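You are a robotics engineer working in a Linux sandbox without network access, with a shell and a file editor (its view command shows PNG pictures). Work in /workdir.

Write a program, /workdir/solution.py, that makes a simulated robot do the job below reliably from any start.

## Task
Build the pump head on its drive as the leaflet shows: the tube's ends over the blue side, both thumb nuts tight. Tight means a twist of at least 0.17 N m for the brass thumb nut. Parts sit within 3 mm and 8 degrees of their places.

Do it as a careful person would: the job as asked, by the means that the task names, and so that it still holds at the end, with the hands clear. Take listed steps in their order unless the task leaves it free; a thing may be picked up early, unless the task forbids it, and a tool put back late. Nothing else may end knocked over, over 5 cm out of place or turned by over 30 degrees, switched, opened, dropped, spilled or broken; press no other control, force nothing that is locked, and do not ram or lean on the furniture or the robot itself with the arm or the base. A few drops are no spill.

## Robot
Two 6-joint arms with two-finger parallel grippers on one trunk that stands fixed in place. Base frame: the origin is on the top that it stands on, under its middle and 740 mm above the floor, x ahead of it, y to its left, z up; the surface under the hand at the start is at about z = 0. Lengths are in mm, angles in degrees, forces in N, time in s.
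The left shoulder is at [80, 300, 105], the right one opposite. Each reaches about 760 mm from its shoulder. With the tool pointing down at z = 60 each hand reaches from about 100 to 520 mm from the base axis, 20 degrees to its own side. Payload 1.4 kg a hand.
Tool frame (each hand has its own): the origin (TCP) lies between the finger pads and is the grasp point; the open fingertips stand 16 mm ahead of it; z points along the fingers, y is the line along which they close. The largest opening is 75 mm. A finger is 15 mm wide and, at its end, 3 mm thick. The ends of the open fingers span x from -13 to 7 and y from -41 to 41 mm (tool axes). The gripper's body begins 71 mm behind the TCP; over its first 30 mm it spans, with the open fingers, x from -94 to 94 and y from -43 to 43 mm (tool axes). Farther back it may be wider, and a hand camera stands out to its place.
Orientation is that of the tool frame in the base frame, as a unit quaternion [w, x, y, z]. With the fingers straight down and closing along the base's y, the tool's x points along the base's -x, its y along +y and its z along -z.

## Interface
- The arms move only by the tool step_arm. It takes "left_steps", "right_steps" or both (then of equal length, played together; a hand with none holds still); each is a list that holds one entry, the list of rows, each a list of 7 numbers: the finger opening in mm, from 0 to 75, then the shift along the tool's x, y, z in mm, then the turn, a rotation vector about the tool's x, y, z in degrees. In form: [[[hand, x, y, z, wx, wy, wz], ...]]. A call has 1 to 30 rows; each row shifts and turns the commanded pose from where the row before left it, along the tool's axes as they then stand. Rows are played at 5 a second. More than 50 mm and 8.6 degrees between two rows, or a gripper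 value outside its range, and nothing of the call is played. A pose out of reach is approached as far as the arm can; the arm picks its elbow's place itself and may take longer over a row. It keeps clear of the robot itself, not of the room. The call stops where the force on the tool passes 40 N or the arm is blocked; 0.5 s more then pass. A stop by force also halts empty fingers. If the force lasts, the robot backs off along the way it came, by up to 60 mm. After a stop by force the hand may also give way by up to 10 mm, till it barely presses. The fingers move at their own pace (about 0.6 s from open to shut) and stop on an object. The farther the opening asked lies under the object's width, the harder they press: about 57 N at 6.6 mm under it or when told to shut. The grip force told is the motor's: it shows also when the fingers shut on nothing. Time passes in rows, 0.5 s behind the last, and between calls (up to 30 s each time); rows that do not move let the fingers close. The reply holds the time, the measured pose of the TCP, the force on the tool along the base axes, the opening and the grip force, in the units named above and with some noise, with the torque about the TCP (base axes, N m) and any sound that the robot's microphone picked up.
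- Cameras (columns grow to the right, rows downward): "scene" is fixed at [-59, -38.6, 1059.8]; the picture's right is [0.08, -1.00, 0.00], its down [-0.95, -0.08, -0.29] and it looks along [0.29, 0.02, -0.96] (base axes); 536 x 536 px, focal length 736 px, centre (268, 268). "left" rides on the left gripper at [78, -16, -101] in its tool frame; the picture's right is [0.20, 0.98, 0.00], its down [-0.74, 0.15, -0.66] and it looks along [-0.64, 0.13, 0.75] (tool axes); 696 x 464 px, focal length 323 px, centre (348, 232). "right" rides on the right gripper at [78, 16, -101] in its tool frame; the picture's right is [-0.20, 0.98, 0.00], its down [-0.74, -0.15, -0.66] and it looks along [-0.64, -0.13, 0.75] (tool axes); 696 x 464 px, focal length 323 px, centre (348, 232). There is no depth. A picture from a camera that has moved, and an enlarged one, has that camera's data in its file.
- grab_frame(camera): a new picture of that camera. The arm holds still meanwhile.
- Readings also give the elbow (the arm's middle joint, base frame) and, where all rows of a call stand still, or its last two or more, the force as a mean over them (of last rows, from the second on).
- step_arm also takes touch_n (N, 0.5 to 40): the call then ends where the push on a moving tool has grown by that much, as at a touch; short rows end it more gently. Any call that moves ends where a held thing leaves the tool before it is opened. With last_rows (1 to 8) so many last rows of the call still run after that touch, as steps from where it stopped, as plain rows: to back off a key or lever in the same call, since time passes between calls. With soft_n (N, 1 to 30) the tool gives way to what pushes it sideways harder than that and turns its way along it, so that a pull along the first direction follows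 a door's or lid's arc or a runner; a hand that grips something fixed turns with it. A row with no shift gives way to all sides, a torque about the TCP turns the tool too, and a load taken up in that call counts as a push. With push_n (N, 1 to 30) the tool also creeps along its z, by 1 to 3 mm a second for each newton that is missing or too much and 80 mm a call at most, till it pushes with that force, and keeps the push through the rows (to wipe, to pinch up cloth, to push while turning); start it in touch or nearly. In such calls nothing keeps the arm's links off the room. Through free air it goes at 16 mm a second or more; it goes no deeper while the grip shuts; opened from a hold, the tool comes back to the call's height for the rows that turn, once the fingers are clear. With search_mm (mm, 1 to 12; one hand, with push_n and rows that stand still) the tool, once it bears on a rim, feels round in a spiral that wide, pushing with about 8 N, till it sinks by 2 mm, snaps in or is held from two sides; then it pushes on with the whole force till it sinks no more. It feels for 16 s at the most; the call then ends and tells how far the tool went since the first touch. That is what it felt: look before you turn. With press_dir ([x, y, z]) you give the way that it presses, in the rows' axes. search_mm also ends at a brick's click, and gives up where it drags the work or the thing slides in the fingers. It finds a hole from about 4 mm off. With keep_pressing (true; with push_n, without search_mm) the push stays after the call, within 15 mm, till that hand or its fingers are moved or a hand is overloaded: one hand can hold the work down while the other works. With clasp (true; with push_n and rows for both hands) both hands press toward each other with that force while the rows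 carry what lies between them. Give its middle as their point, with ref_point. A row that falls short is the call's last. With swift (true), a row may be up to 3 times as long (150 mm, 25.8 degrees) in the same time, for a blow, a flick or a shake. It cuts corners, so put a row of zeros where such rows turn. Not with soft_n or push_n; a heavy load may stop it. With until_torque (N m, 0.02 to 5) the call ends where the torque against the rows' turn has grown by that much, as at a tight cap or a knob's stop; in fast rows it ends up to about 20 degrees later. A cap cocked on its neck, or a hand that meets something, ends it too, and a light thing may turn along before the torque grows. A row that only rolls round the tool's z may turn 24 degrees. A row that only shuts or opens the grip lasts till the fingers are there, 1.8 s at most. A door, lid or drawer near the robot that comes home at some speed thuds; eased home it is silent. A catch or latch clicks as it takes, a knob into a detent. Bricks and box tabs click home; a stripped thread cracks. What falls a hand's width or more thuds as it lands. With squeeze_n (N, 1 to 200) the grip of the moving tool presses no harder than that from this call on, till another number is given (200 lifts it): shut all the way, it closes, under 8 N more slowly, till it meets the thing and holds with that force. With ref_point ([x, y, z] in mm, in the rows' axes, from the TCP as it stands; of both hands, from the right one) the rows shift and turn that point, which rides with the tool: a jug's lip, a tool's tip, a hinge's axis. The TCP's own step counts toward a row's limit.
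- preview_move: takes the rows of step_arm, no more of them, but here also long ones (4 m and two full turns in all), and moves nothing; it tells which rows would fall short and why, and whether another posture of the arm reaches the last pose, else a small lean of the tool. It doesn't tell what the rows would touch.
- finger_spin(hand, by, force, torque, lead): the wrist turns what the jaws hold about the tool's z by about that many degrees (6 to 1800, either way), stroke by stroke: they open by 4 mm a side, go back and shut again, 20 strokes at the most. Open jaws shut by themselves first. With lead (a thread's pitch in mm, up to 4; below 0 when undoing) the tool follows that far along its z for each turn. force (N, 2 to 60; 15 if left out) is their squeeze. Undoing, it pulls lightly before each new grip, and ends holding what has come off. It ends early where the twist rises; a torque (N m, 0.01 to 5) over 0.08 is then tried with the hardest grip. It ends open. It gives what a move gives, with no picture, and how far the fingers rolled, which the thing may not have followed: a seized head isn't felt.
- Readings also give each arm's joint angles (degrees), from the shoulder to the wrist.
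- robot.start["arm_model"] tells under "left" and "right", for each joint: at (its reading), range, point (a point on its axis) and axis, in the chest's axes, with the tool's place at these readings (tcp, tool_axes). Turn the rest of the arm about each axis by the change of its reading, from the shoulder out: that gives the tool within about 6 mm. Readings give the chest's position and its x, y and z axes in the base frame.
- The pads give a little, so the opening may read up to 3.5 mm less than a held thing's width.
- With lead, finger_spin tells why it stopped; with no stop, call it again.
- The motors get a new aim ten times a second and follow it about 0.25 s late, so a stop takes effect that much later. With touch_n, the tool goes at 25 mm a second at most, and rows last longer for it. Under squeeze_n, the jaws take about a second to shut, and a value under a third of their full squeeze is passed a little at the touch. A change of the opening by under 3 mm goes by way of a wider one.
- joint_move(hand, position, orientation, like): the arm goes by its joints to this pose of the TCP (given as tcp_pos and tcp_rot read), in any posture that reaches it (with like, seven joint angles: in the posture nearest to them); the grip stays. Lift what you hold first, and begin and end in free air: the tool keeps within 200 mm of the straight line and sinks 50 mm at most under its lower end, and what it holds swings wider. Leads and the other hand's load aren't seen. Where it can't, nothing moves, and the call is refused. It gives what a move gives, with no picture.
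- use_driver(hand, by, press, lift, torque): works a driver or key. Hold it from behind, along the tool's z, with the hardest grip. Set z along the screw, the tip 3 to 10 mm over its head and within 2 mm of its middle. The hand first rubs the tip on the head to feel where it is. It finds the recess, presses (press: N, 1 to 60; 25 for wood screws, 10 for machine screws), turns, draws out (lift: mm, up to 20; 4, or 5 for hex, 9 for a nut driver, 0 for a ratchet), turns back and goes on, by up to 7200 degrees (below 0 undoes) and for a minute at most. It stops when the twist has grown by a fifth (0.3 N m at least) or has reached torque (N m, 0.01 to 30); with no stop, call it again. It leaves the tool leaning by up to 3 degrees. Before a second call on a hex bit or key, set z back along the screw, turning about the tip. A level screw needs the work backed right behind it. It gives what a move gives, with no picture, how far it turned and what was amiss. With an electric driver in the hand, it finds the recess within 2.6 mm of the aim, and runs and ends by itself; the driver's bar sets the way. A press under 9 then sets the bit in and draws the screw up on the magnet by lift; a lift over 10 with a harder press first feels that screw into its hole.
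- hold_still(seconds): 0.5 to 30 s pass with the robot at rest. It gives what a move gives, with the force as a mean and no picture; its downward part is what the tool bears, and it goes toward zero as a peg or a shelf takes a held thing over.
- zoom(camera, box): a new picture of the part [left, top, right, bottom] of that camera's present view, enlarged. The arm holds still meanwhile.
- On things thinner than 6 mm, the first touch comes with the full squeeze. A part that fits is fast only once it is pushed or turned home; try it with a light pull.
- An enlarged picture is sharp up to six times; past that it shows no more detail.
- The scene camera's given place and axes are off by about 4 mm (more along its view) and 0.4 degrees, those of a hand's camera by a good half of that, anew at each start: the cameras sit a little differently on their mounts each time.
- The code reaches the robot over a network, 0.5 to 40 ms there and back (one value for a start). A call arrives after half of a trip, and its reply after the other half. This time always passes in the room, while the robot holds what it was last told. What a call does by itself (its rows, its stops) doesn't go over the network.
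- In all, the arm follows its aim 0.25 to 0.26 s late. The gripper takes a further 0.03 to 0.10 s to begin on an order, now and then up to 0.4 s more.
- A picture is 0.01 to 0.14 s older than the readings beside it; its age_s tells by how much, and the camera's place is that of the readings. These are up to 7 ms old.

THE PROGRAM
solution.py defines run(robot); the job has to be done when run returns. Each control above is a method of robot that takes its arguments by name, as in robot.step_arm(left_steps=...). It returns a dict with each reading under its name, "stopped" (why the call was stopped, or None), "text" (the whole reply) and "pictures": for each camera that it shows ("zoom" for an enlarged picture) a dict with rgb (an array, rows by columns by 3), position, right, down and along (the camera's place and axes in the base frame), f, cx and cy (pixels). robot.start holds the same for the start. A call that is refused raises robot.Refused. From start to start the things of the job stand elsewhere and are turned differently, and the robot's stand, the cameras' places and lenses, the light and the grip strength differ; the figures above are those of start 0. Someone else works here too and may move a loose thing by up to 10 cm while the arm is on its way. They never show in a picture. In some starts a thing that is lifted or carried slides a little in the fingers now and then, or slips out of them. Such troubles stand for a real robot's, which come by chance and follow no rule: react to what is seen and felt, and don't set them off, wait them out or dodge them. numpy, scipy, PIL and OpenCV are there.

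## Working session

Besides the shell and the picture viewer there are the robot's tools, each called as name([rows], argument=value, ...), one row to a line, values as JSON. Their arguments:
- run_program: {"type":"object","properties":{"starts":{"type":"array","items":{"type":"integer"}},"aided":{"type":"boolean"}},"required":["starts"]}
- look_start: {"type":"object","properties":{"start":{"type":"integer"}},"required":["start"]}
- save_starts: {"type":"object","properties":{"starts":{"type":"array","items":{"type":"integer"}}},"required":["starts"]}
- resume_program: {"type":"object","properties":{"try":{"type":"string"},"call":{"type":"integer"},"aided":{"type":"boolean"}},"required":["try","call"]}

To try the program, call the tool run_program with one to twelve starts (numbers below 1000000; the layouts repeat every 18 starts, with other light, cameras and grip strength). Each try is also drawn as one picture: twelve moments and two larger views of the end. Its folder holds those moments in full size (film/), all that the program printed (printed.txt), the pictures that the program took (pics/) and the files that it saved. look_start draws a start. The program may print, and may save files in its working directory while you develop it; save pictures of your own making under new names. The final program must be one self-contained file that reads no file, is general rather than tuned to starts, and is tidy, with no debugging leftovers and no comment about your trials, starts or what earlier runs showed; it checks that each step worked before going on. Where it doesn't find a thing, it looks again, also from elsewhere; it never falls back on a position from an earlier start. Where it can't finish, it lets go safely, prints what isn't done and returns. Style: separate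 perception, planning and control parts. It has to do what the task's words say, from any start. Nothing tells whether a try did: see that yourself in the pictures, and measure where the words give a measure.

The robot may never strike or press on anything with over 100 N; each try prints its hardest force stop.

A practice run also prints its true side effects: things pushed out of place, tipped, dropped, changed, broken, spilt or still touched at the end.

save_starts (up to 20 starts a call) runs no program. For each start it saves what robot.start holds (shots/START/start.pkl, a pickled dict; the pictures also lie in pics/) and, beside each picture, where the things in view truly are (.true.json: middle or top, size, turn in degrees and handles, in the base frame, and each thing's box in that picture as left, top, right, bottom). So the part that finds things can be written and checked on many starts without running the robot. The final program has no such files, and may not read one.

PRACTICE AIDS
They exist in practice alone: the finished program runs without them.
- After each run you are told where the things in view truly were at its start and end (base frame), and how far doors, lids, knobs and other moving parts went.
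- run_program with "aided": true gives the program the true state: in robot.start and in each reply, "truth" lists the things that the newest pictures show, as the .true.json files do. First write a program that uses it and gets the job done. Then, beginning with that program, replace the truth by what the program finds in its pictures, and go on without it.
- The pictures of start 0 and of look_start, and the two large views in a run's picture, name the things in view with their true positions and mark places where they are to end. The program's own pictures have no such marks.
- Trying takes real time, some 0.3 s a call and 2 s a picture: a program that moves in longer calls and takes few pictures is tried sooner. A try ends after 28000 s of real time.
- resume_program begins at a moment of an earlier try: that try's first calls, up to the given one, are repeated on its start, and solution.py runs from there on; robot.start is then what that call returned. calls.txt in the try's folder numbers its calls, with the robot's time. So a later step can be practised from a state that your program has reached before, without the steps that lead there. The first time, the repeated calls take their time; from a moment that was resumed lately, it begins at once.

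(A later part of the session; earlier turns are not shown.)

```bash
cd /workdir && cat src/a_geom.py src/b_shapes.py src/c_models.py
```

```text
import copy
import functools
import itertools
import math

import cv2
import numpy as np
from scipy.spatial import ConvexHull, KDTree
from scipy.spatial.transform import Rotation

HANDS = ("left", "right")
UP = np.array([0.0, 0.0, 1.0])
NO_BIAS = np.zeros(9)


def unit(v):
    v = np.asarray(v, float)
    return v / np.maximum(np.linalg.norm(v, axis=-1, keepdims=True), 1e-12)


def first(items):
    return items[0]


def wrap(angle, period=360.0):
    return (angle + period / 2) % period - period / 2


def rot(vector_deg):
    return cv2.Rodrigues(np.radians(np.asarray(vector_deg, float)))[0]


def rotvec(matrix):
    return Rotation.from_matrix(matrix[:3, :3]).as_rotvec(degrees=True)


def pose(position=(0, 0, 0), rotation=None, yaw=0.0):
    out = np.eye(4)
    out[:3, :3] = rot([0, 0, yaw]) if rotation is None else rotation
    out[:3, 3] = position
    return out


def inv(frame):
    turn = frame[:3, :3].T
    return pose(-turn @ frame[:3, 3], turn)


def apply(frame, points):
    return np.asarray(points, float) @ frame[:3, :3].T + frame[:3, 3]


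def shifted(frame, shift):
    out = np.array(frame)
    out[..., :3, 3] += shift
    return out


def turned(frame, vector_deg, pivot):
    turn = rot(vector_deg)
    return pose(pivot - turn @ pivot, turn) @ frame


def yaw_of(frame):
    return math.degrees(math.atan2(frame[1, 0] - frame[0, 1], frame[0, 0] + frame[1, 1]))


def tilt_of(frame):
    return math.degrees(math.acos(np.clip(frame[2, 2], -1, 1)))


def tool_down(heading, lean=0.0):
    """Fingers down, the hand camera looking along the heading; a lean swings the fingertips that way."""
    return rot([0, 0, heading]) @ rot([0, 180 - lean, 0])


class Kinematics:
    """Closed-form kinematics of one arm. Its bias is how far the six joints and the base truly stand from the readings."""

    def __init__(self, model, chest):
        keep = [0, 1, 3, 4, 5, 6]
        self.at = np.array(model["at"])[keep]
        self.limits = np.array(model["range"])[keep]
        self.points = np.array(model["point"])[keep] + chest
        self.axes = unit(np.array(model["axis"])[keep])
        self.twists = np.zeros((6, 4, 4))
        self.twists[:, :3, :3] = np.cross(np.eye(3), self.axes[:, None])
        self.twists[:, :3, 3] = np.cross(self.points, self.axes)
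        u, _, vt = np.linalg.svd(np.array(model["tool_axes"]).T)
        self.tool = pose(np.array(model["tcp"]) + chest, u @ vt)
        self.side = -np.sign(self.axes[0, 2])
        self.bias = NO_BIAS
        square = np.array([0, 0, 90, 90, 90, 0.0])
        tool, points, _ = self.chain(square)
        self.base = points[0, :2]
        self.shoulder = points[1] - [*self.base, 0]
        self.upper = points[2, 2] - points[1, 2]
        fore = points[3] - points[2]
        self.fore = math.hypot(fore[0], fore[2])
        self.crank = math.atan2(fore[0], fore[2])
        self.link = points[3, 2] - points[4, 2]
        self.wrist = apply(inv(tool), [points[5, 0], points[5, 1], points[4, 2]])

    def chain(self, joints, bias=None):
        """Tool pose, and a point and direction for each joint's axis, for one posture or a stack of postures."""
        bias = self.bias if bias is None else bias
        turns = np.radians(joints + bias[:6] - self.at)[..., None, None]
        motions = np.eye(4) + np.sin(turns) * self.twists + (1 - np.cos(turns)) * (self.twists @ self.twists)
        frames = shifted(np.stack(list(itertools.accumulate(np.moveaxis(motions, -3, 0), np.matmul)), -3), bias[6:])
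        points, axes = (np.einsum("...ij,...j->...i", frames[..., :3, :3], v) for v in (self.points, self.axes))
        return frames[..., -1, :, :] @ self.tool, points + frames[..., :3, 3], axes

    def forward(self, joints):
        return self.chain(joints)[0]

    def jacobian(self, joints):
        """Shift (mm) and turn (degrees) of the tool for one degree of each joint."""
        tool, points, axes = self.chain(joints)
        return np.vstack([np.radians(np.cross(axes, tool[:3, 3] - points)).T, axes.T])

    def inverse(self, frames):
        """Joint angles for one pose or a stack of poses; not-a-number where it is too far."""
        x, z = frames[..., :3, 0], frames[..., :3, 2]
        wrist = frames[..., :3, :3] @ self.wrist + frames[..., :3, 3] - [*self.base, 0] - self.bias[6:]
        azimuth = np.arctan2(wrist[..., 1], wrist[..., 0])
        c, s = np.cos(azimuth), np.sin(azimuth)
        out, across = np.stack([c, s, 0 * c], -1), np.stack([-s, c, 0 * c], -1)
        pitch = np.arctan2((z * out).sum(-1), z[..., 2]) % (2 * np.pi)
        swing = np.arcsin(np.clip((z * across).sum(-1), -1, 1))
        r = np.hypot(wrist[..., 0], wrist[..., 1]) - self.shoulder[0] - self.link * np.sin(pitch)
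        h = wrist[..., 2] - self.shoulder[2] - self.link * np.cos(pitch)
        with np.errstate(invalid="ignore"):
            bend = np.arccos((r * r + h * h - self.upper ** 2 - self.fore ** 2) / (2 * self.upper * self.fore))
        lift = np.arctan2(r, h) - np.arctan2(self.fore * np.sin(bend), self.upper + self.fore * np.cos(bend))
        elbow = bend - self.crank + np.pi / 2
        normal = out * np.cos(pitch)[..., None] - UP * np.sin(pitch)[..., None]
        roll = np.arctan2((np.cross(normal, x) * z).sum(-1), (normal * x).sum(-1))
        return np.degrees(np.stack([-self.side * azimuth, lift, elbow, pitch - lift - elbow,
                                    np.pi / 2 + self.side * swing, -self.side * roll], -1)) - self.bias[:6]

    def margin(self, joints):
        """Degrees to the nearest joint limit or to a stretched elbow; negative where out of reach."""
        low = np.maximum(self.limits[:, 0], [-150, -90, 24, -90, 0, -180])
        room = np.minimum(joints - low, self.limits[:, 1] - joints).min(-1)
        return np.nan_to_num(room, nan=-90.0)


# ---------------------------------------------------------------- shapes

def around(radius, z, centre=(0, 0), start=0.0, end=360.0, count=16):
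    angles = np.radians(np.linspace(start, end, count, endpoint=end - start < 360))
    return np.stack([centre[0] + radius * np.cos(angles), centre[1] + radius * np.sin(angles),
                     np.full(count, float(z))], -1)


def cylinder(radius, low, high, centre=(0, 0), count=16):
    return np.vstack([around(radius, z, centre, count=count) for z in (low, high)])


def block(xs, ys, zs):
    return np.array([[x, y, z] for x in xs for y in ys for z in zs], float)


class Solid:
    """A union of convex pieces, each given by its corners."""

    def __init__(self, pieces):
        self.pieces = [np.asarray(piece, float) for piece in pieces]
        planes = [np.unique(ConvexHull(piece).equations.round(5), axis=0) for piece in self.pieces]
        self.starts = np.cumsum([0] + [len(p) for p in planes[:-1]])
        self.planes = np.vstack(planes)
        corners = np.vstack(self.pieces)
        self.low, self.high = corners.min(0), corners.max(0)

    def distance(self, points, reach=40.0):
        """Signed distance of points, never too large, and cut off at the reach."""
        out = np.full(points.shape[:-1], reach)
        near = ((points > self.low - reach) & (points < self.high + reach)).all(-1)
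        if near.any():
            heights = points[near] @ self.planes[:, :3].T + self.planes[:, 3]
            out[near] = np.minimum(np.maximum.reduceat(heights, self.starts, 1).min(1), reach)
        return out

    def gaps(self, points, reach):
        """For each piece, the distance of the nearest point, cut off at the reach."""
        near = points[((points > self.low - reach) & (points < self.high + reach)).all(-1)]
        heights = near @ self.planes[:, :3].T + self.planes[:, 3]
        return np.maximum.reduceat(heights, self.starts, 1).min(0, initial=reach)

    def hides(self, points, eye, grown):
        """Which points the solid, grown by so many millimetres, hides from the eye."""
        height = points @ self.planes[:, :3].T + self.planes[:, 3] - grown
        rate = (eye - points) @ self.planes[:, :3].T
        cross = -height / np.where(np.abs(rate) < 1e-9, 1e-9, rate)
        enter = np.maximum.reduceat(np.where(rate <= -1e-9, cross, 0.0), self.starts, 1)
        leave = np.minimum.reduceat(np.where(rate > -1e-9, cross, 1.0), self.starts, 1)
        return (np.maximum(enter, 0) < np.minimum(leave, 1)).any(1)

    def cloud(self, step):
        """Points on the surface, about a step apart."""
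        points = []
        for piece in self.pieces:
            for triangle in piece[ConvexHull(piece).simplices]:
                n = int(np.linalg.norm(triangle - np.roll(triangle, 1, 0), axis=1).max() / step * 1.5) + 1
                i, j = np.triu_indices(n + 1)
                points.append(np.stack([i, j - i, n - j], 1) @ triangle / n)
        points = np.vstack(self.pieces + points)
        return points[np.unique(np.floor(points / step), axis=0, return_index=True)[1]]


# What an edge looks like: the colour mix that is higher on its inner side. ANY takes every step in colour.
ANY = (0.0, 0.0, 0.0)
LIGHT = (0.33, 0.34, 0.33)
DARK = (-0.33, -0.34, -0.33)
RED = (0.7, -0.35, -0.35)
GREEN = (-0.7, 0.8, -0.1)
BLUE = (-0.8, 0.0, 0.5)
WARM = (1.0, 0.0, -1.0)


class Edge:
    """A fixed edge: points along it, and at each the way toward its outer side."""

    def __init__(self, points, tangents, outward, look, weight, sunk=0.0):
        self.points, self.tangents, self.outward = np.broadcast_arrays(points, unit(tangents), outward)
        self.look, self.weight, self.sunk = look, weight, sunk

    def seen_from(self, eye):
        return self.points, self.tangents, self.outward


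class Outline(Edge):
    """Where the view grazes a round rod; for a rounded corner, only on the quarter that faces the given way."""

    def __init__(self, start, end, radius, look, weight=1.0, facing=None, step=2.0):
        axis = line(start, end, UP, look, weight, step)
        super().__init__(axis.points, axis.tangents, axis.outward, look, weight)
        self.radius, self.facing = radius, facing

    def seen_from(self, eye):
        axis = self.tangents[0]
        toward = eye - self.points[0]
        toward = toward - axis * (toward @ axis)
        sine = min(self.radius / max(np.linalg.norm(toward), 1e-6), 1.0)
        normals = [unit(toward) * sine + side * math.sqrt(1 - sine * sine) * np.cross(axis, unit(toward))
                   for side in (1, -1)]
        normals = [n for n in normals if sine < 0.9 and (self.facing is None or n @ unit(self.facing) > 0.7)]
        outward = np.repeat(np.reshape(normals, (-1, 3)), len(self.points), 0)
        points = np.tile(self.points, (len(normals), 1)) + self.radius * outward
        return points, np.broadcast_to(axis, points.shape), outward


class Raised:
    """An edge of a part that stands so high on the thing that carries it."""

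    def __init__(self, edge, height, weight):
        self.edge, self.shift = edge, UP * height
        self.look, self.weight, self.sunk = edge.look, edge.weight * weight, edge.sunk

    def seen_from(self, eye):
        points, tangents, outward = self.edge.seen_from(eye - self.shift)
        return points + self.shift, tangents, outward


def line(start, end, outward, look, weight=1.0, step=2.0):
    start, end = np.array(start, float), np.array(end, float)
    count = max(3, int(np.linalg.norm(end - start) / step))
    share = (np.arange(count)[:, None] + 0.5) / count
    return Edge(start + share * (end - start), end - start, np.array(outward, float), look, weight)


def ring(radius, z, look, centre=(0, 0), weight=1.0, start=0.0, end=360.0, step=2.0, sunk=0.0):
    count = max(20, int(radius * math.radians(end - start) / step))
    points = around(radius, z, centre, start, end, count)
    outward = unit(points - [*centre, z])
    return Edge(points, np.cross(UP, outward), outward, look, weight, sunk)


def polygon(corners, look, weight=1.0, step=2.0, trim=0.5):
    """The sides of a level polygon whose corners run counterclockwise."""
    corners = np.array(corners, float)
    return [line(a + trim * unit(b - a), b - trim * unit(b - a), np.cross(unit(b - a), UP), look, weight, step)
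            for a, b in zip(corners, np.roll(corners, -1, 0))]


def knurl(root, tip, z, look, weight=1.0, teeth=20, foot=6.5, crest=2.3):
    """The toothed outline of a knurled rim; foot and crest are a tooth's half widths in degrees."""
    corners = np.array([around(r, z, start=360 * i / teeth + a, end=360 * i / teeth + a, count=1)[0] for i in range(teeth)
                        for r, a in ((root, -foot), (tip, -crest), (tip, crest), (root, foot))])
    sides = np.roll(corners, -1, 0) - corners
    return Edge(corners + sides / 2, sides, np.cross(unit(sides), UP), look, weight)


def rectangle(x0, x1, y0, y1, z):
    return [[x0, y0, z], [x1, y0, z], [x1, y1, z], [x0, y1, z]]


def upright(radius, low, high, look, centre=(0, 0), weight=1.0, step=2.0):
    return Outline([*centre, low], [*centre, high], radius, look, weight, step=step)


class Model:
    """A thing's shape in its own frame (origin under its middle), with the edges that a camera can follow."""

    def __init__(self, name, pieces, edges, period=360.0, height=None):
        self.name, self.solid, self.edges, self.period = name, Solid(pieces), edges, period
        self.height = height or self.solid.high[2]
        self.corners = np.vstack(pieces)
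        self.radius = np.linalg.norm(self.corners[:, :2], axis=1).max()

    def cloud(self):
        return self.solid.cloud(max(6.0, self.radius / 6))


DECK = 58.0
STUD_TOP = DECK + 46
STUDS = [(-54.0, 0.0), (54.0, 0.0)]
PINS = [tuple(p[:2]) for p in around(18.0, 0, start=90, end=450, count=3)]


def triangle(radius, z):
    return around(radius, z, start=90, end=450, count=3)


def drive_model():
    edges = polygon(rectangle(-70, 70, -57.1, -47.1, DECK + 0.1), BLUE, 1.5)
    corners = np.array(rectangle(-70.5, 70.5, -55.4, 55.4, DECK - 4.5))
    for a, b in zip(corners, np.roll(corners, -1, 0)):
        edges.append(Outline(a, b, 4.5, ANY, facing=np.cross(unit(b - a), UP) + UP, step=3.0))
        edges.append(Outline(a, [*a[:2], 8], 4.5, ANY, 0.5, facing=np.sign(a * [1, 1, 0]), step=3.0))
    for centre in STUDS:
        edges += [upright(3, DECK + 4, STUD_TOP - 2, ANY, centre, step=1.5), ring(2.05, STUD_TOP, ANY, centre, 0.3)]
    edges += polygon(triangle(6.9, DECK + 7.5), ANY, 0.3, trim=1.5)
    body = np.vstack([block((-74.5, 74.5), (-59.5, 59.5), (0, DECK - 4)), block((-71, 71), (-56, 56), (0, DECK))])
    shaft = np.vstack([triangle(7.5, DECK), triangle(6.5, DECK + 7)])
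    return Model("drive", [body, shaft] + [cylinder(3, DECK, STUD_TOP - 1, c, 8) for c in STUDS], edges)


def rotor_model():
    edges = [ring(25, 7.6, ANY), ring(25, 0.5, DARK), upright(25, 0.5, 7.5, DARK)]
    edges += polygon(triangle(8.66, 8), ANY, step=1.0)
    for centre in PINS:
        edges += [upright(3, 10, 28, ANY, centre, step=1.5), ring(1.8, 31, ANY, centre, 0.4)]
    return Model("rotor", [cylinder(25, 0, 7.7)] + [cylinder(3, 8, 29.5, c, 8) for c in PINS], edges, 120.0, 31.0)


def roller_model():
    edges = [ring(9.53, 15.4, ANY, weight=0.8, step=1.0), ring(9.0, 16, ANY, step=1.0),
             ring(9.53, 0.55, ANY, weight=0.5, step=1.0), upright(9.53, 1, 15, ANY, step=1.0),
             ring(3.28, 14.8, ANY, weight=0.8, step=0.7, sunk=1.0), ring(4.35, 16, ANY, weight=0.5, step=0.7),
             ring(3.28, 1.2, ANY, weight=0.8, step=0.7, sunk=-1.0), ring(4.35, 0, ANY, weight=0.5, step=0.7)]
    return Model("roller", [np.vstack([cylinder(9.5, 0, 15.4), around(9.0, 16)])], edges, 0.0)


def disc_model():
    edges = [ring(25, 7.5, RED), ring(25, 0.45, RED), upright(25, 0.5, 7.5, RED)]
    for centre in PINS:
        edges += [ring(3.4, 7, ANY, centre, sunk=1.3), ring(4.45, 8, ANY, centre, 0.4)]
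    return Model("disc", [cylinder(25, 0, 7.6)], edges, 120.0, 8.0)


def track_model():
    arc = dict(start=-40.0, end=220.0)
    edges = [ring(44.6, 34, ANY, **arc), ring(32.5, 34, ANY, **arc), ring(44.6, 0, GREEN, weight=0.5, **arc)]
    for angle in arc.values():
        a, b = (around(r, 34, start=angle, end=angle, count=1)[0] for r in (33.5, 43.5))
        edges.append(line(a, b, (0, -1, 0), ANY))
    for centre in STUDS:
        edges += [ring(10, 34, ANY, centre), ring(3.4, 34, DARK, centre), upright(10, 1, 33, ANY, centre, 0.5)]
    steps = np.linspace(*arc.values(), 14)
    pieces = [np.vstack([around(r, z, start=a, end=b, count=2) for r in (33, 44.6) for z in (0, 34)])
              for a, b in zip(steps, steps[1:])]
    pieces += [cylinder(10, 0, 34, c, 12) for c in STUDS]
    pieces += [block((x - 4, x + 4), (-59, -22), (12, 20)) for x in (-27, 27)]
    return Model("track", pieces, edges)


def cover_model():
    edges = [side for z in (0, 5) for side in polygon(rectangle(-66, 66, -40, 40, z), ANY, step=3.0, trim=5)]
    edges += [ring(10, 21.5, ANY, step=1.5), ring(10, 11, DARK, step=1.5), upright(10, 11, 21.5, DARK)]
    edges += [ring(3.5, 5, ANY, centre, 0.5) for centre in STUDS]
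    return Model("cover", [block((-66, 66), (-40, 40), (0, 5)), cylinder(10, 10, 22)], edges, 180.0, 23.0)


def nut_model():
    edges = [knurl(11.4, 12.5, 15, ANY), knurl(11.4, 12.5, 4, ANY, 0.5), ring(3.3, 15, ANY, weight=0.4, step=0.7),
             ring(3.3, 0, ANY, weight=0.4, step=0.7)]
    return Model("nut", [cylinder(11.8, 4, 15), cylinder(7, 0, 4, count=8)], edges, 18.0)


def board_model(name, x, y, pieces, edges):
    edges = edges + polygon(rectangle(-x, x, -y, y, 6), ANY, 0.5, step=5.0, trim=10)
    edges += polygon(rectangle(-x, x, -y, y, 0), DARK, step=5.0, trim=10)
    return Model(name, [block((-x, x), (-y, y), (0, 6))] + pieces, edges)


def rotor_board_model():
    stands, pegs = [(-48, 33), (48, 33)], [(-55, -43), (0, -43), (55, -43)]
    return board_model("rotor board", 95, 80, [cylinder(20, 6, 14, c, 12) for c in stands]
                       + [cylinder(3, 6, 15, c, 6) for c in pegs],
                       [ring(20, 14, ANY, c, 0.3, step=5.0) for c in stands] + [ring(2.5, 15, LIGHT, c, 0.2) for c in pegs])


def housing_board_model():
    return board_model("housing board", 100, 125, [block((x - 4, x + 4), (40, 110), (6, 16)) for x in (-30, 30)],
                       [side for x in (-30, 30) for side in polygon(rectangle(x - 4, x + 4, 40, 110, 16), ANY, 0.3, 4.0)])


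def leaflet_model():
    corners = np.array([[-210, -96, 0], [210, -96, 0], [210, 50, 265], [-210, 50, 265]], float)
    edges = [line(a, b, a + b - 2 * corners.mean(0), look, step=6.0)
             for a, b, look in zip(corners, np.roll(corners, -1, 0), (LIGHT, ANY, ANY, ANY))]
    return Model("leaflet", [np.vstack([corners, block((-210, 210), (96,), (0,))])], edges)


def fingertips_model():
    edges = []
    for s in (1, -1):
        y = 37.5 * s
        edges += [line((6, y, 16), (-3.3, y, 16), UP, DARK, step=0.8), line((-5.3, y, 14.9), (-22.3, y, -5), (-1, 0, 0), DARK),
                  line((7, y + 0.5 * s, 16), (7, y + 2.3 * s, 16), UP, DARK),
                  line((7, y + 2.97 * s, 14.9), (7, y + 6.26 * s, -4.9), (0, s, 0), DARK, step=1.5)]
    return Model("fingertips", [block((-30, -29), (-1, 1), (-70, -69))], edges, height=1.0)


FINGERTIPS, BOARDS = fingertips_model(), (rotor_board_model(), housing_board_model())
DRIVE, ROTOR, ROLLER, DISC = drive_model(), rotor_model(), roller_model(), disc_model()
TRACK, COVER, NUT = track_model(), cover_model(), nut_model()
DRIVE_WITH_TRACK = Model("drive", DRIVE.solid.pieces + [piece + UP * DECK for piece in TRACK.solid.pieces],
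                         DRIVE.edges + [Raised(edge, DECK, 0.7) for edge in TRACK.edges], height=DRIVE.height)
PARTS = (ROTOR, ROLLER, DISC, TRACK, COVER, NUT)
KNOB = Solid(COVER.solid.pieces[1:])
LEAFLET = leaflet_model()


def finger_pieces(side, opening):
    """A finger as stacked wedges; each level is its z, how far it reaches back along x, and its thickness."""
    levels = [(16, -4.5, 2.9), (-6, -23.5, 6.6), (-35, -52, 20), (-50, -98, 26), (-70, -98, 26)]
    rims = [block((back, 7), (side * opening / 2, side * (opening / 2 + thick)), (z,)) for z, back, thick in levels]
    return [np.vstack(pair) for pair in zip(rims, rims[1:])]


@functools.lru_cache(maxsize=None)
def hand_solid(opening):
    return Solid(finger_pieces(1, opening) + finger_pieces(-1, opening)
                 + [block((-94, 7), (-43, 43), (-86, -60)), cylinder(30, -200, -86, (-44, 0), 8)])


class Thing:
    """A model at its place in the base frame."""

    def __init__(self, model, frame):
        self.model, self.frame = model, frame
        self.mounted = False

    @property
    def corners(self):
        return apply(self.frame, self.model.corners)

    @property
    def middle(self):
        return apply(self.frame, UP * self.model.height / 2)

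    @property
    def lying(self):
        return tilt_of(self.frame) > 45

    @property
    def screen(self):
        return KNOB if self.model is COVER else self.model.solid, self.frame, 0.3

    def distance(self, point, reach=40.0):
        return self.model.solid.distance(apply(inv(self.frame), [point]), reach)[0]

    def repeats(self, other):
        """Whether the two are of one kind and take up the same room."""
        return self.model is other.model and np.linalg.norm(self.middle - other.middle) < 1.5 * self.model.radius

    def may_be(self, other, view):
        """Whether the two are alike and lie on nearly one line of sight."""
        alike = self.model is other.model or {self.model, other.model} == set(BOARDS)
        aside = np.linalg.norm(np.cross(other.middle - self.middle, unit(self.middle - view.eye)))
        return alike and aside < min(self.model.radius, 60) + 8 * view.doubt
```

```bash
cd /workdir && cat src/d_fit.py src/e_find.py src/f_camera.py
```

```text
# ---------------------------------------------------------------- perception: pictures and model fitting

class View:
    """A picture with its camera, whose axes may be off by the doubt, in degrees."""

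    def __init__(self, picture, balance=(1.0, 1.0, 1.0), frame=None, doubt=0.5):
        self.rgb = np.asarray(picture["rgb"], np.float32) * np.float32(balance)
        if frame is None:
            u, _, vt = np.linalg.svd(np.array([picture[k] for k in ("right", "down", "along")], float).T)
            frame = pose(picture["position"], u @ vt)
        self.frame, self.doubt = frame, doubt
        self.f, self.centre = picture["f"], np.array([picture["cx"], picture["cy"]])
        self.size = np.array(self.rgb.shape[1::-1])
        self.smoothed = {}

    @property
    def eye(self):
        return self.frame[:3, 3]

    def project(self, points):
        local = apply(inv(self.frame), points)
        return self.centre + self.f * local[..., :2] / np.maximum(local[..., 2:], 1e-3)

    def on_level(self, pixels, z):
        """Where the rays through the pixels meet the level plane at height z."""
        flat = (np.asarray(pixels, float) - self.centre) / self.f
        rays = np.concatenate([flat, np.ones_like(flat[..., :1])], -1) @ self.frame[:3, :3].T
        return self.eye + rays * (z - self.eye[2]) / np.minimum(rays[..., 2:], -1e-3)

    def scale(self, point):
        """Pixels to a millimetre at a point."""
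        return self.f / max((point - self.eye) @ self.frame[:3, 2], 1.0)

    def contains(self, pixels, border=0.0):
        return ((pixels > border) & (pixels < self.size - border)).all(-1)

    def cropped(self, points, border, scale):
        """The part of the picture around the points, shrunk to so many pixels a millimetre at the most."""
        pixels, here = self.project(points), self.scale(points.mean(0))
        low = np.clip(pixels.min(0) - border * here, 0, self.size - 16).astype(int)
        high = np.clip(pixels.max(0) + border * here, low + 16, self.size).astype(int)
        step = max(1, round(here / scale))
        w, h = (high - low) // step
        rgb = self.rgb[low[1]:low[1] + h * step, low[0]:low[0] + w * step]
        cx, cy = (self.centre - low) / step
        return View(dict(rgb=cv2.resize(rgb, (w, h), interpolation=cv2.INTER_AREA), f=self.f / step, cx=cx, cy=cy), frame=self.frame)

    def sample(self, pixels, blur=0.7):
        if blur not in self.smoothed:
            self.smoothed[blur] = cv2.GaussianBlur(self.rgb, (0, 0), blur)
        grid = (pixels - 0.5).astype(np.float32).reshape(pixels.shape[0], -1, 2)
        found = cv2.remap(self.smoothed[blur], grid, None, cv2.INTER_LINEAR, borderMode=cv2.BORDER_REPLICATE)
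        return found.reshape(*pixels.shape[:-1], 3)


def screened(points, eye, screens, extra=0.0):
    """Which points are hidden from the eye; a screen is a solid, its pose, and by how much it is taken larger."""
    hidden = np.zeros(len(points), bool)
    for solid, place, grown in screens:
        hidden |= solid.hides(apply(inv(place), points), apply(inv(place), eye), grown + extra)
    return hidden


class Samples:
    """The points on a model's edges that one view shows, with the edges' normals in the picture."""

    def __init__(self, view, model, frame, screens=()):
        eye = apply(inv(frame), view.eye)
        seen = [edge.seen_from(eye) for edge in model.edges]
        group = np.concatenate([np.full(len(s[0]), i) for i, s in enumerate(seen)])
        points, tangents, outward = (np.vstack(column) for column in zip(*seen))
        world = apply(frame, points)
        pixels = view.project(world)
        sunk = np.array([edge.sunk for edge in model.edges])[group, None]
        facing = ~model.solid.hides(points + sunk * UP, eye, -0.35)
        shown = view.contains(pixels, 3) & facing & ~screened(world, view.eye, screens)
        self.share = shown.sum() / max(facing.sum(), 1)
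        self.points, self.group, self.pixels = points[shown], group[shown], pixels[shown]
        along = unit(view.project(apply(frame, self.points + 0.1 * tangents[shown])) - self.pixels)
        out = view.project(apply(frame, self.points + 0.1 * outward[shown])) - self.pixels
        self.normals = along[:, ::-1] * [1, -1]
        self.normals *= np.where((self.normals * out).sum(1) < 0, -1, 1)[:, None]
        self.looks = np.array([edge.look for edge in model.edges])[self.group]
        self.weights = np.array([edge.weight for edge in model.edges])[self.group]

    def thinned(self, cell):
        """The weights, lowered where many samples fall into one cell of the picture."""
        _, cells, counts = np.unique(np.floor(self.pixels / cell) @ [1, 1e4], return_inverse=True, return_counts=True)
        return self.weights * np.minimum(2 / counts[cells], 1)


def edge_strength(change, looks):
    """How well a change of colour, taken outward across edges, agrees with their looks."""
    grey = change.mean(-1, keepdims=True)
    anyway = np.sqrt(grey[..., 0] ** 2 + 2 * ((change - grey) ** 2).sum(-1))
    return np.where(looks.any(-1), -(change * looks).sum(-1), anyway)


def find_edges(view, samples, reach):
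    """For each sample, the offset in pixels of the best edge within reach, and how clear that edge is."""
    pitch = max(0.5, reach / 12)
    offsets = np.arange(-math.ceil(reach / pitch) - 2, math.ceil(reach / pitch) + 3) * pitch
    along = samples.normals[:, ::-1] * [1, -1]
    grid = (samples.pixels[:, None, None] + offsets[:, None, None] * samples.normals[:, None, None]
            + np.array([-1.5, 0, 1.5])[:, None] * max(1.0, pitch) * along[:, None, None])
    profile = view.sample(grid, max(0.7, round(pitch * 2) / 2)).mean(2)
    change = (profile[:, 2:] - profile[:, :-2]) / (2 * pitch) * max(1.0, pitch)
    strength = edge_strength(change, samples.looks[:, None])
    before, middle, after = strength[:, :-2], strength[:, 1:-1], strength[:, 2:]
    offsets = offsets[2:-2]
    merit = np.sqrt(np.maximum(middle, 0)) * (middle >= before) * (middle > after) * np.exp(-0.7 * (offsets / reach) ** 2)
    rows, best = np.arange(len(merit)), merit.argmax(1)
    a, b, c = before[rows, best], middle[rows, best], after[rows, best]
    clear = np.clip((b - 0.8) / 3.0, 0, 1) * (merit[rows, best] > 0)
    return offsets[best] + pitch * np.clip(0.5 * (a - c) / np.minimum(a - 2 * b + c, -1e-6), -1, 1), clear


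def nudged(frame, step, pivot):
    """The frame shifted and turned about a pivot, by six numbers in its own axes."""
    turn = rot(step[3:])
    return frame @ pose(pivot + step[:3] - turn @ pivot, turn)


def offset_between(frame, other, pivot):
    relative = inv(frame) @ other
    return np.concatenate([apply(relative, pivot) - pivot, rotvec(relative)])


def slopes(view, frame, samples, pivot):
    """Pixels that each sample moves along its normal for a millimetre or degree of the model."""
    to_camera = inv(view.frame) @ frame
    local = apply(to_camera, samples.points)
    pull = np.concatenate([samples.normals, -(samples.normals * local[:, :2]).sum(1, keepdims=True) / local[:, 2:]], 1)
    pull = (pull * view.f / local[:, 2:]) @ to_camera[:3, :3]
    return np.hstack([pull, np.radians(np.cross(samples.points - pivot, pull))])


class Fit:
    """A model's pose; the share tells how much of it is in view, the score how much of that was found there."""

    def __init__(self, frame, score=0.0, share=0.0):
        self.frame, self.score, self.share = frame, score, share

    def __lt__(self, other):
        return self.score < other.score


def support(slope, weights, hit):
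    """The share of the edges that were found, halfway between its mean and its value in the worst direction."""
    across = unit(slope)
    found, expected = (across.T @ (across * w[:, None]) + np.eye(2) * pad for w, pad in ((weights * hit, 1), (weights, 2)))
    return (np.linalg.eigvals(np.linalg.solve(expected, found)).real.min() + (hit * weights).sum() / weights.sum()) / 2


def refine(view, model, frame, spread, reach, screens=()):
    """Pulls a model onto the edges within reach of it; spread is how far each way it is likely to lie off."""
    fit, pivot = Fit(frame), UP * model.height * 0.6
    stiffness = np.diag(1.0 / np.square(spread))
    for reach in [reach * 0.6 ** i for i in range(12) if reach * 0.6 ** i > 0.3] + [0.3, 0.3]:
        samples = Samples(view, model, fit.frame, screens)
        if not len(samples.points):
            return Fit(frame)
        scale = view.scale(apply(fit.frame, pivot))
        span, noise = max(reach * scale, 2.0), max(0.12 * scale, 0.8)
        offsets, clear = find_edges(view, samples, span)
        slope = slopes(view, fit.frame, samples, pivot)
        drift, step = offset_between(frame, fit.frame, pivot), np.zeros(6)
        for _ in range(5):
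            miss = offsets - slope @ step
            trust = samples.weights * clear / (1 + (3 * miss / span) ** 2) ** 2 / max(noise, span / 6) ** 2 / 4
            step = np.linalg.solve(slope.T @ (slope * trust[:, None]) + stiffness, slope.T @ (trust * offsets) - stiffness @ drift)
        hit = clear * (np.abs(offsets - slope @ step) < 1.5 * noise)
        fit = Fit(nudged(fit.frame, step, pivot), support(slope[:, :2], samples.thinned(2 * scale), hit), samples.share)
    return fit


def sweep(view, model, frames, reach, grain, screens, keep=4):
    """Slides the model across the picture from each of the poses, and gives the best few places."""
    pivot = UP * model.height * 0.6
    scale = view.scale(apply(frames[len(frames) // 2], pivot))
    cell = max(1.0, scale * grain)
    small = cv2.resize(cv2.GaussianBlur(view.rgb, (0, 0), 0.6 * cell), None, fx=1 / cell, fy=1 / cell)
    n = int(reach * scale / cell) + 1
    gradient = np.stack([cv2.Sobel(small, -1, 1, 0), cv2.Sobel(small, -1, 0, 1)], -1) / 8
    norms = {look: np.hypot(*(edge_strength(gradient[..., i], np.array(look)) for i in (0, 1))) + 1.5
             for look in {edge.look for edge in model.edges}}
    maps, found = {}, []
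    for frame in frames:
        samples = Samples(view, model, frame, screens)
        if len(samples.points) < 12:
            continue
        total = np.zeros((2 * n + 1, 2 * n + 1), np.float32)
        sectors = np.round(np.arctan2(samples.normals[:, 1], samples.normals[:, 0]) / (np.pi / 8)).astype(int) % 16
        alike = np.cos((sectors[:, None] - sectors) * np.pi / 8) ** 8 @ samples.weights
        weights = samples.thinned(2 * scale) * np.sqrt(alike.mean() / alike)
        for (x, y), sector, group, weight in zip((samples.pixels / cell).astype(int), sectors, samples.group, weights):
            look = model.edges[group].look
            if (look, sector) not in maps:
                across = gradient @ np.float32([math.cos(sector * np.pi / 8), math.sin(sector * np.pi / 8)])
                agree = np.maximum(edge_strength(across, np.array(look)), 0) / norms[look]
                maps[look, sector] = np.pad(np.float32(agree ** 3), n + 1, constant_values=0.1)
            total += weight * maps[look, sector][y + 1:y + 2 * n + 2, x + 1:x + 2 * n + 2]
        total = cv2.GaussianBlur(total, (0, 0), 0.6) / (weights.sum() + 10)
        for y, x in np.argwhere((total == cv2.dilate(total, np.ones((5, 5)))) & (total > 0.8 * total.max())):
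            shift = view.frame[:3, :2] @ (np.array([x - n, y - n]) * cell / view.scale(apply(frame, pivot)))
            found.append((total[y, x], shifted(frame, shift)))
    return sorted(found, key=lambda item: -item[0])[:keep]


def variants(frame, view, turns=(0,), depths=(0,)):
    """A pose turned about its own axis and shifted along the line of sight."""
    ray = unit(frame[:3, 3] - view.eye)
    return [shifted(frame @ pose(yaw=turn), ray * depth) for turn in turns for depth in depths]


def centred(frame, tool):
    """The pose of a round part put halfway between the fingers, with its y along theirs."""
    hold = inv(tool) @ frame
    axis = unit(hold[:3, 2] * [1, 0, 1])
    return tool @ pose(hold[:3, 3] * [1, 0, 1], np.column_stack([np.cross([0, 1, 0], axis), [0, 1, 0], axis]))


def match(view, model, guesses, reach, spread, screens=()):
    """Finds a model within so many millimetres of any of the guessed poses."""
    grain = np.clip(model.radius / 16, 0.7, max(2.0, reach / 7))
    places = sweep(view, model, guesses, reach, grain, screens)
    fits = [refine(view, model, frame, spread, max(3.0, 1.5 * grain), screens) for _, frame in places]
    return max(fits, default=Fit(guesses[0]))


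def hunt(view, model, guesses, reach, spread, screens, good=0.82, hopeless=0.0, rounds=8):
    """Matches a model, and while the fit is not good, again from poses scattered round that fit or round the guesses.

    Things seldom lie on their sides, so such a fit loses some of its score.
    """
    best = match(view, model, guesses, reach, spread, screens)
    dice, pivot = np.random.default_rng(0), UP * model.height * 0.6
    for count in range(rounds):
        if not hopeless <= best.score < good - 0.03 * count:
            break
        afresh = count % 2
        centres = dice.choice(guesses if afresh else [best.frame], 20)
        scattered = [nudged(centre, dice.normal(size=6) * spread * 0.7, pivot) for centre in centres]
        best = max(best, match(view, model, scattered, reach if afresh else min(reach, 20), spread, screens))
    return Fit(best.frame, best.score - 0.08 * (tilt_of(best.frame) > 45), best.share)


# ---------------------------------------------------------------- perception: finding things on the table

class Clue:
    """How a kind of thing shows from afar: a patch of some colour at some height, set off from a ring around it.

    A fit is sought within reach of the patch, in turns a step apart, and is believed if it scores over sure.
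    """

    def __init__(self, count, look, height, patch, surround, least, reach, step, sure):
        self.count, self.look, self.height, self.patch, self.surround = count, np.float32(look), height, patch, surround
        self.least, self.reach, self.step, self.sure = least, reach, step, sure


CLUES = {DRIVE: Clue(1, (1.1, 0.2, -1.0), DECK, (0, 50), (95, 115), 0.05, 30, 4, 0.65),
         BOARDS[1]: Clue(1, (-1.0, -0.3, 0.8), 6, (0, 95), None, 0.1, 60, 3, 0.66),
         BOARDS[0]: Clue(1, (-1.0, -0.3, 0.8), 6, (0, 75), None, 0.1, 60, 3, 0.66),
         TRACK: Clue(1, GREEN, 30, (25, 50), (70, 90), 0.05, 25, 6, 0.6),
         DISC: Clue(1, RED, 16, (0, 22), (34, 44), 0.15, 12, 15, 0.6),
         NUT: Clue(2, (0.3, 0.7, -1.0), 14, (0, 11), (18, 28), 0.14, 8, 9, 0.79),
         ROLLER: Clue(3, LIGHT, 16, (3.5, 9), (12, 22), 0.14, 7, 20, 0.79),
         ROTOR: Clue(1, (0, -0.2, -0.8), 10, (0, 22), (32, 42), 0.15, 14, 12, 0.66),
         COVER: Clue(1, DARK, 24, (0, 8), (17, 25), 0.25, 10, 4, 0.62)}


def table_grid(xs, ys, cell, z):
    return np.stack(np.meshgrid(np.arange(*xs, cell), np.arange(*ys, cell), [z]), -1)[:, :, 0]


def in_sight(view, points, border=2.0):
    """Which points a view shows steeply enough to tell where they are."""
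    rays = points - view.eye
    return view.contains(view.project(points), border) & ((rays ** 2).sum(-1) * math.radians(view.doubt) < -45 * rays[..., 2])


def commonest(colours):
    """The commonest among logarithmic colours that are neither dark nor far from grey."""
    tints = colours - colours.mean(1, keepdims=True)
    light = colours.mean(1) > np.percentile(colours.mean(1), 80) - 0.5
    centre = np.zeros(3)
    for width in (0.06, 0.04, 0.03, 0.02):
        weights = light * np.exp(-(((tints - centre) / width) ** 2).sum(1) / 2) + 1e-12
        centre = np.average(tints, 0, weights)
    return np.average(colours, 0, weights)


class TableMap:
    """A view laid out flat on the table, as the logarithm of each colour over the table's own."""

    CELL = 2.0

    def __init__(self, view, screens):
        self.view = view
        self.points = table_grid((-140, 700), (-690, 690), self.CELL, 15.0)
        self.shown = in_sight(view, self.points)
        for screen in screens:
            self.blank(screen)
        self.colours = np.log(view.sample(view.project(self.points), 1.0).clip(0) + 12)
        if self.shown[::3, ::3].any():
            self.colours -= commonest(self.colours[::3, ::3][self.shown[::3, ::3]])

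    def blank(self, screen):
        """Leaves out what a screen hides."""
        coarse = self.points[1::3, 1::3]
        hidden = screened(coarse.reshape(-1, 3), self.view.eye, [screen], 3.0).reshape(coarse.shape[:2])
        self.shown &= ~hidden.repeat(3, 0).repeat(3, 1)

    def mean_over(self, values, radii, sector=(0, 360)):
        """The mean of the shown values over a part of a ring around each cell, and the share of it that is shown."""
        n = int(radii[1] / self.CELL) + 1
        x, y = np.mgrid[-n:n + 1, -n:n + 1] * self.CELL
        kernel = np.float32((np.hypot(x, y) >= radii[0]) & (np.hypot(x, y) < radii[1])
                            & ((np.degrees(np.arctan2(y, x)) - sector[0]) % 360 < sector[1]))
        total, share = (cv2.filter2D(np.float32(v * self.shown), -1, kernel / kernel.sum()) for v in (values, 1))
        return total / np.maximum(share, 0.05), share

    def spots(self, clue):
        """Places that answer to a clue, the best first."""
        values = self.colours @ clue.look
        answer, share = self.mean_over(values, clue.patch)
        if clue.surround:
            sides = np.sort([self.mean_over(values, clue.surround, (start, 45))[0] for start in range(0, 360, 45)], 0)
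            answer = answer - sides[-2]
        answer = answer * np.clip(share * 2.5 - 1, 0, 1)
        size = int(clue.patch[1] / self.CELL) | 1
        peaks = (answer == cv2.dilate(answer, np.ones((size, size)))) & (answer > clue.least)
        return self.view.on_level(self.view.project(self.points[peaks][np.argsort(-answer[peaks])]), clue.height)

    def clutter(self):
        """Points on whatever is not bare table."""
        grey = self.colours.mean(-1)
        odd = self.shown & ((np.ptp(self.colours, axis=-1) > 0.16) | (grey > 0.28))
        return self.points[::4, ::4][cv2.erode(np.uint8(odd), np.ones((5, 5)))[::4, ::4] > 0]


def rests(model, place):
    """For each way in which a model may rest at a place, its poses."""
    ways = [[pose(place, yaw=yaw) for yaw in np.arange(0, max(model.period, 1), CLUES[model].step)]]
    if model in (ROLLER, NUT):
        lying = pose([-model.height / 2, 0, model.radius], rot([0, 90, 0]))
        ways.append([pose(place, yaw=yaw) @ lying for yaw in range(0, 180 if model is ROLLER else 360, 15)])
    return ways


def footing(view, model, spot, things):
    """The place on the table or on a board at which a model rests if its patch shows at a spot."""
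    height, floor = CLUES[model].height, 0.0
    for level in (6.0, 14.0) if model in PARTS else ():
        under = view.on_level(view.project(spot), level + height - 4) * [1, 1, 0] + UP * (level - 1)
        if any(thing.model in BOARDS and thing.distance(under) < 0 for thing in things):
            floor = level
    return view.on_level(view.project(spot), height + floor) * [1, 1, 0] + UP * floor


def examine(view, model, poses, reach, screens):
    """Fits a model that rests near one of the poses; what is hidden of it counts against the fit."""
    places = np.array([frame[:3, 3] for frame in poses])
    crop = view.cropped(np.vstack([places, places + UP * model.height]), model.radius * 1.3 + reach + 10,
                        25 / model.radius ** 0.7)
    may_tilt = model in (ROTOR, DISC, TRACK, COVER)
    tilt = 8.0 if may_tilt else 5.0 if model in PARTS else view.doubt
    spread = [6, 6, 2 + 2 * view.doubt, tilt, tilt, 8]
    fit = hunt(crop, model, poses, reach, spread, screens, 0.8, 0.45, rounds=3 * may_tilt)
    if reach > 20:
        level = pose(view.on_level(view.project(fit.frame[:3, 3]), poses[0][2, 3]), yaw=yaw_of(fit.frame))
        fit = max(fit, match(crop, model, variants(level, view, (-3, 0, 3)), min(reach / 3, 20), spread, screens))
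    return Fit(fit.frame, fit.score * min(fit.share / 0.6, 1), fit.share)


def find_leaflet(view, screens):
    """The leaflet stands somewhere on the far side of the table and faces the robot."""
    poses = [pose([x, y, 0], yaw=yaw) for x in range(500, 720, 50) for y in range(-350, 351, 50) for yaw in range(-114, -65, 4)]
    fit = examine(view, LEAFLET, poses, 45, screens)
    return [Thing(LEAFLET, fit.frame)] if fit.score > 0.7 else []


def candidates(table, model, things, screens):
    """Fits of a model at the places that answer to its clue, as (fit, model)."""
    clue, view = CLUES[model], table.view
    spots = table.spots(clue)[:missing(model, things) + (7 if clue.surround else 2)] if missing(model, things) else []
    places = [footing(view, model, spot, things) for spot in spots]
    return [(max(examine(view, model, poses, clue.reach, screens) for poses in rests(model, place)), model) for place in places]


def missing(model, things):
    return max(CLUES[model].count - sum(thing.model is model for thing in things), 0)


def scan(view, known, screens, shunned=()):
    """Finds in a view the things that are neither known nor shunned; gives the sure ones and the doubtful ones."""
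    things = known + ([] if any(thing.model is LEAFLET for thing in known) else find_leaflet(view, screens))
    screens = screens + [thing.screen for thing in things if thing.model not in BOARDS]
    table, doubtful = TableMap(view, screens), []
    for rivals in ((DRIVE,), BOARDS, (TRACK,), (DISC,), (NUT,), (ROLLER,), (ROTOR,), (COVER,)):
        found = [candidate for model in rivals for candidate in candidates(table, model, things, screens)]
        for fit, model in sorted(found, key=first, reverse=True):
            thing = Thing(model, fit.frame)
            if not missing(model, things) or any(thing.may_be(other, view) for other in [*things, *doubtful, *shunned]):
                continue
            if fit.score > CLUES[model].sure:
                things.append(thing)
                if model not in BOARDS:
                    screens.append(thing.screen)
                    table.blank(thing.screen)
            elif fit.score > CLUES[model].sure - 0.15:
                doubtful.append(thing)
    return things[len(known):], doubtful


# ---------------------------------------------------------------- perception: cameras

class Camera:
    """Takes whole or enlarged pictures, with the table's grey balanced to the same grey in each."""

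    DOUBT, TILES = 0.5, 3

    def __init__(self, robot, name):
        self.robot, self.name = robot, name
        self.lens = View(robot.start["pictures"][name], doubt=self.DOUBT)
        self.balance = 128.0 / table_colour(self.lens)

    @property
    def frame(self):
        return self.lens.frame

    def lens_at(self, frame):
        """A view that tells where points would show with the camera at that pose."""
        view = copy.copy(self.lens)
        view.frame = frame
        return view

    def whole(self):
        return View(self.robot.grab_frame(camera=self.name)["pictures"][self.name], self.balance, self.frame, self.DOUBT)

    def enlarged(self, middle, width):
        size = self.lens.size
        half = np.clip(width, size[0] / 6, size[0]) * size / size[0] / 2
        middle = np.clip(middle, half, size - half)
        box = np.clip([*(middle - half), *(middle + half)], 0, [*size, *size]).tolist()
        return View(self.robot.zoom(camera=self.name, box=box)["pictures"]["zoom"], self.balance, self.frame, self.DOUBT)

    def mosaic(self):
        """The whole picture, put together from enlarged ones that are all made equally bright."""
        whole, times = self.whole(), self.TILES
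        (w, h), centre = whole.size, whole.centre * times
        rgb = cv2.resize(whole.rgb, None, fx=times, fy=times)
        for corner in np.ndindex(times, times):
            tile = self.enlarged((np.array(corner) + 0.5) * whole.size / times, w / times + 2)
            scale, (x, y) = whole.f * times / tile.f, corner * whole.size
            warp = np.column_stack([np.eye(2) * scale, centre - 0.5 - (tile.centre - 0.5) * scale - [x, y]])
            sharp = cv2.warpAffine(tile.rgb, warp, (w, h), flags=cv2.INTER_CUBIC, borderMode=cv2.BORDER_REPLICATE)
            rgb[y:y + h, x:x + w] = sharp * np.median((rgb[y:y + h, x:x + w].sum(-1) + 1) / (np.abs(sharp.sum(-1)) + 1))
        return View(dict(rgb=rgb, f=whole.f * times, cx=centre[0], cy=centre[1]), frame=self.frame, doubt=self.DOUBT)

    def close_up(self, points, border):
        """A picture enlarged to hold the points, with so many millimetres around them."""
        pixels = np.clip(self.lens_at(self.frame).project(points), 0, self.lens.size)
        extent = np.ptp(pixels, axis=0) + 2 * border * self.lens.f / np.linalg.norm(points.mean(0) - self.frame[:3, 3])
        return self.enlarged((pixels.min(0) + pixels.max(0)) / 2, (extent / self.lens.size).max() * self.lens.size[0])


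class HandCamera(Camera):
    """A camera on a hand. Its mount is measured against the open fingertips."""

    DOUBT, TILES = 2.5, 2

    def __init__(self, robot, arm):
        super().__init__(robot, arm.hand)
        self.arm = arm
        self.mount = inv(arm.tool) @ self.lens.frame
        self.mount_score = 0.0

    @property
    def frame(self):
        return self.arm.tool @ self.mount

    def calibrate(self):
        tool = self.arm.tool
        view = self.close_up(apply(tool, block((-22, 7), (-44, 44), (-5, 16))), 12)
        fit = match(view, FINGERTIPS, variants(tool, view, depths=range(-9, 10, 3)), 9, [4, 4, 4, 0.2, 0.2, 0.2])
        if fit.score > max(self.mount_score, 0.6):
            self.mount, self.mount_score = inv(fit.frame) @ view.frame, fit.score
        return self.mount_score > 0.85


def table_colour(view):
    """The commonest colour among the lighter parts of the table in a view."""
    pixels = view.project(table_grid((0, 480), (-450, 450), 6.0, 0.0))
    colours = view.sample(pixels[view.contains(pixels, 2)]) + 1
    shades = np.log(colours[colours.sum(1) > 0.55 * np.percentile(colours.sum(1), 80)])
    tints = shades - shades.mean(1, keepdims=True)
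    weights = np.ones(len(tints))
    for width in (0.1, 0.05, 0.03, 0.03):
        weights = np.exp(-(((tints - np.average(tints, 0, weights)) / width) ** 2).sum(1) / 2) + 1e-12
    return np.exp(np.average(shades, 0, weights))
```

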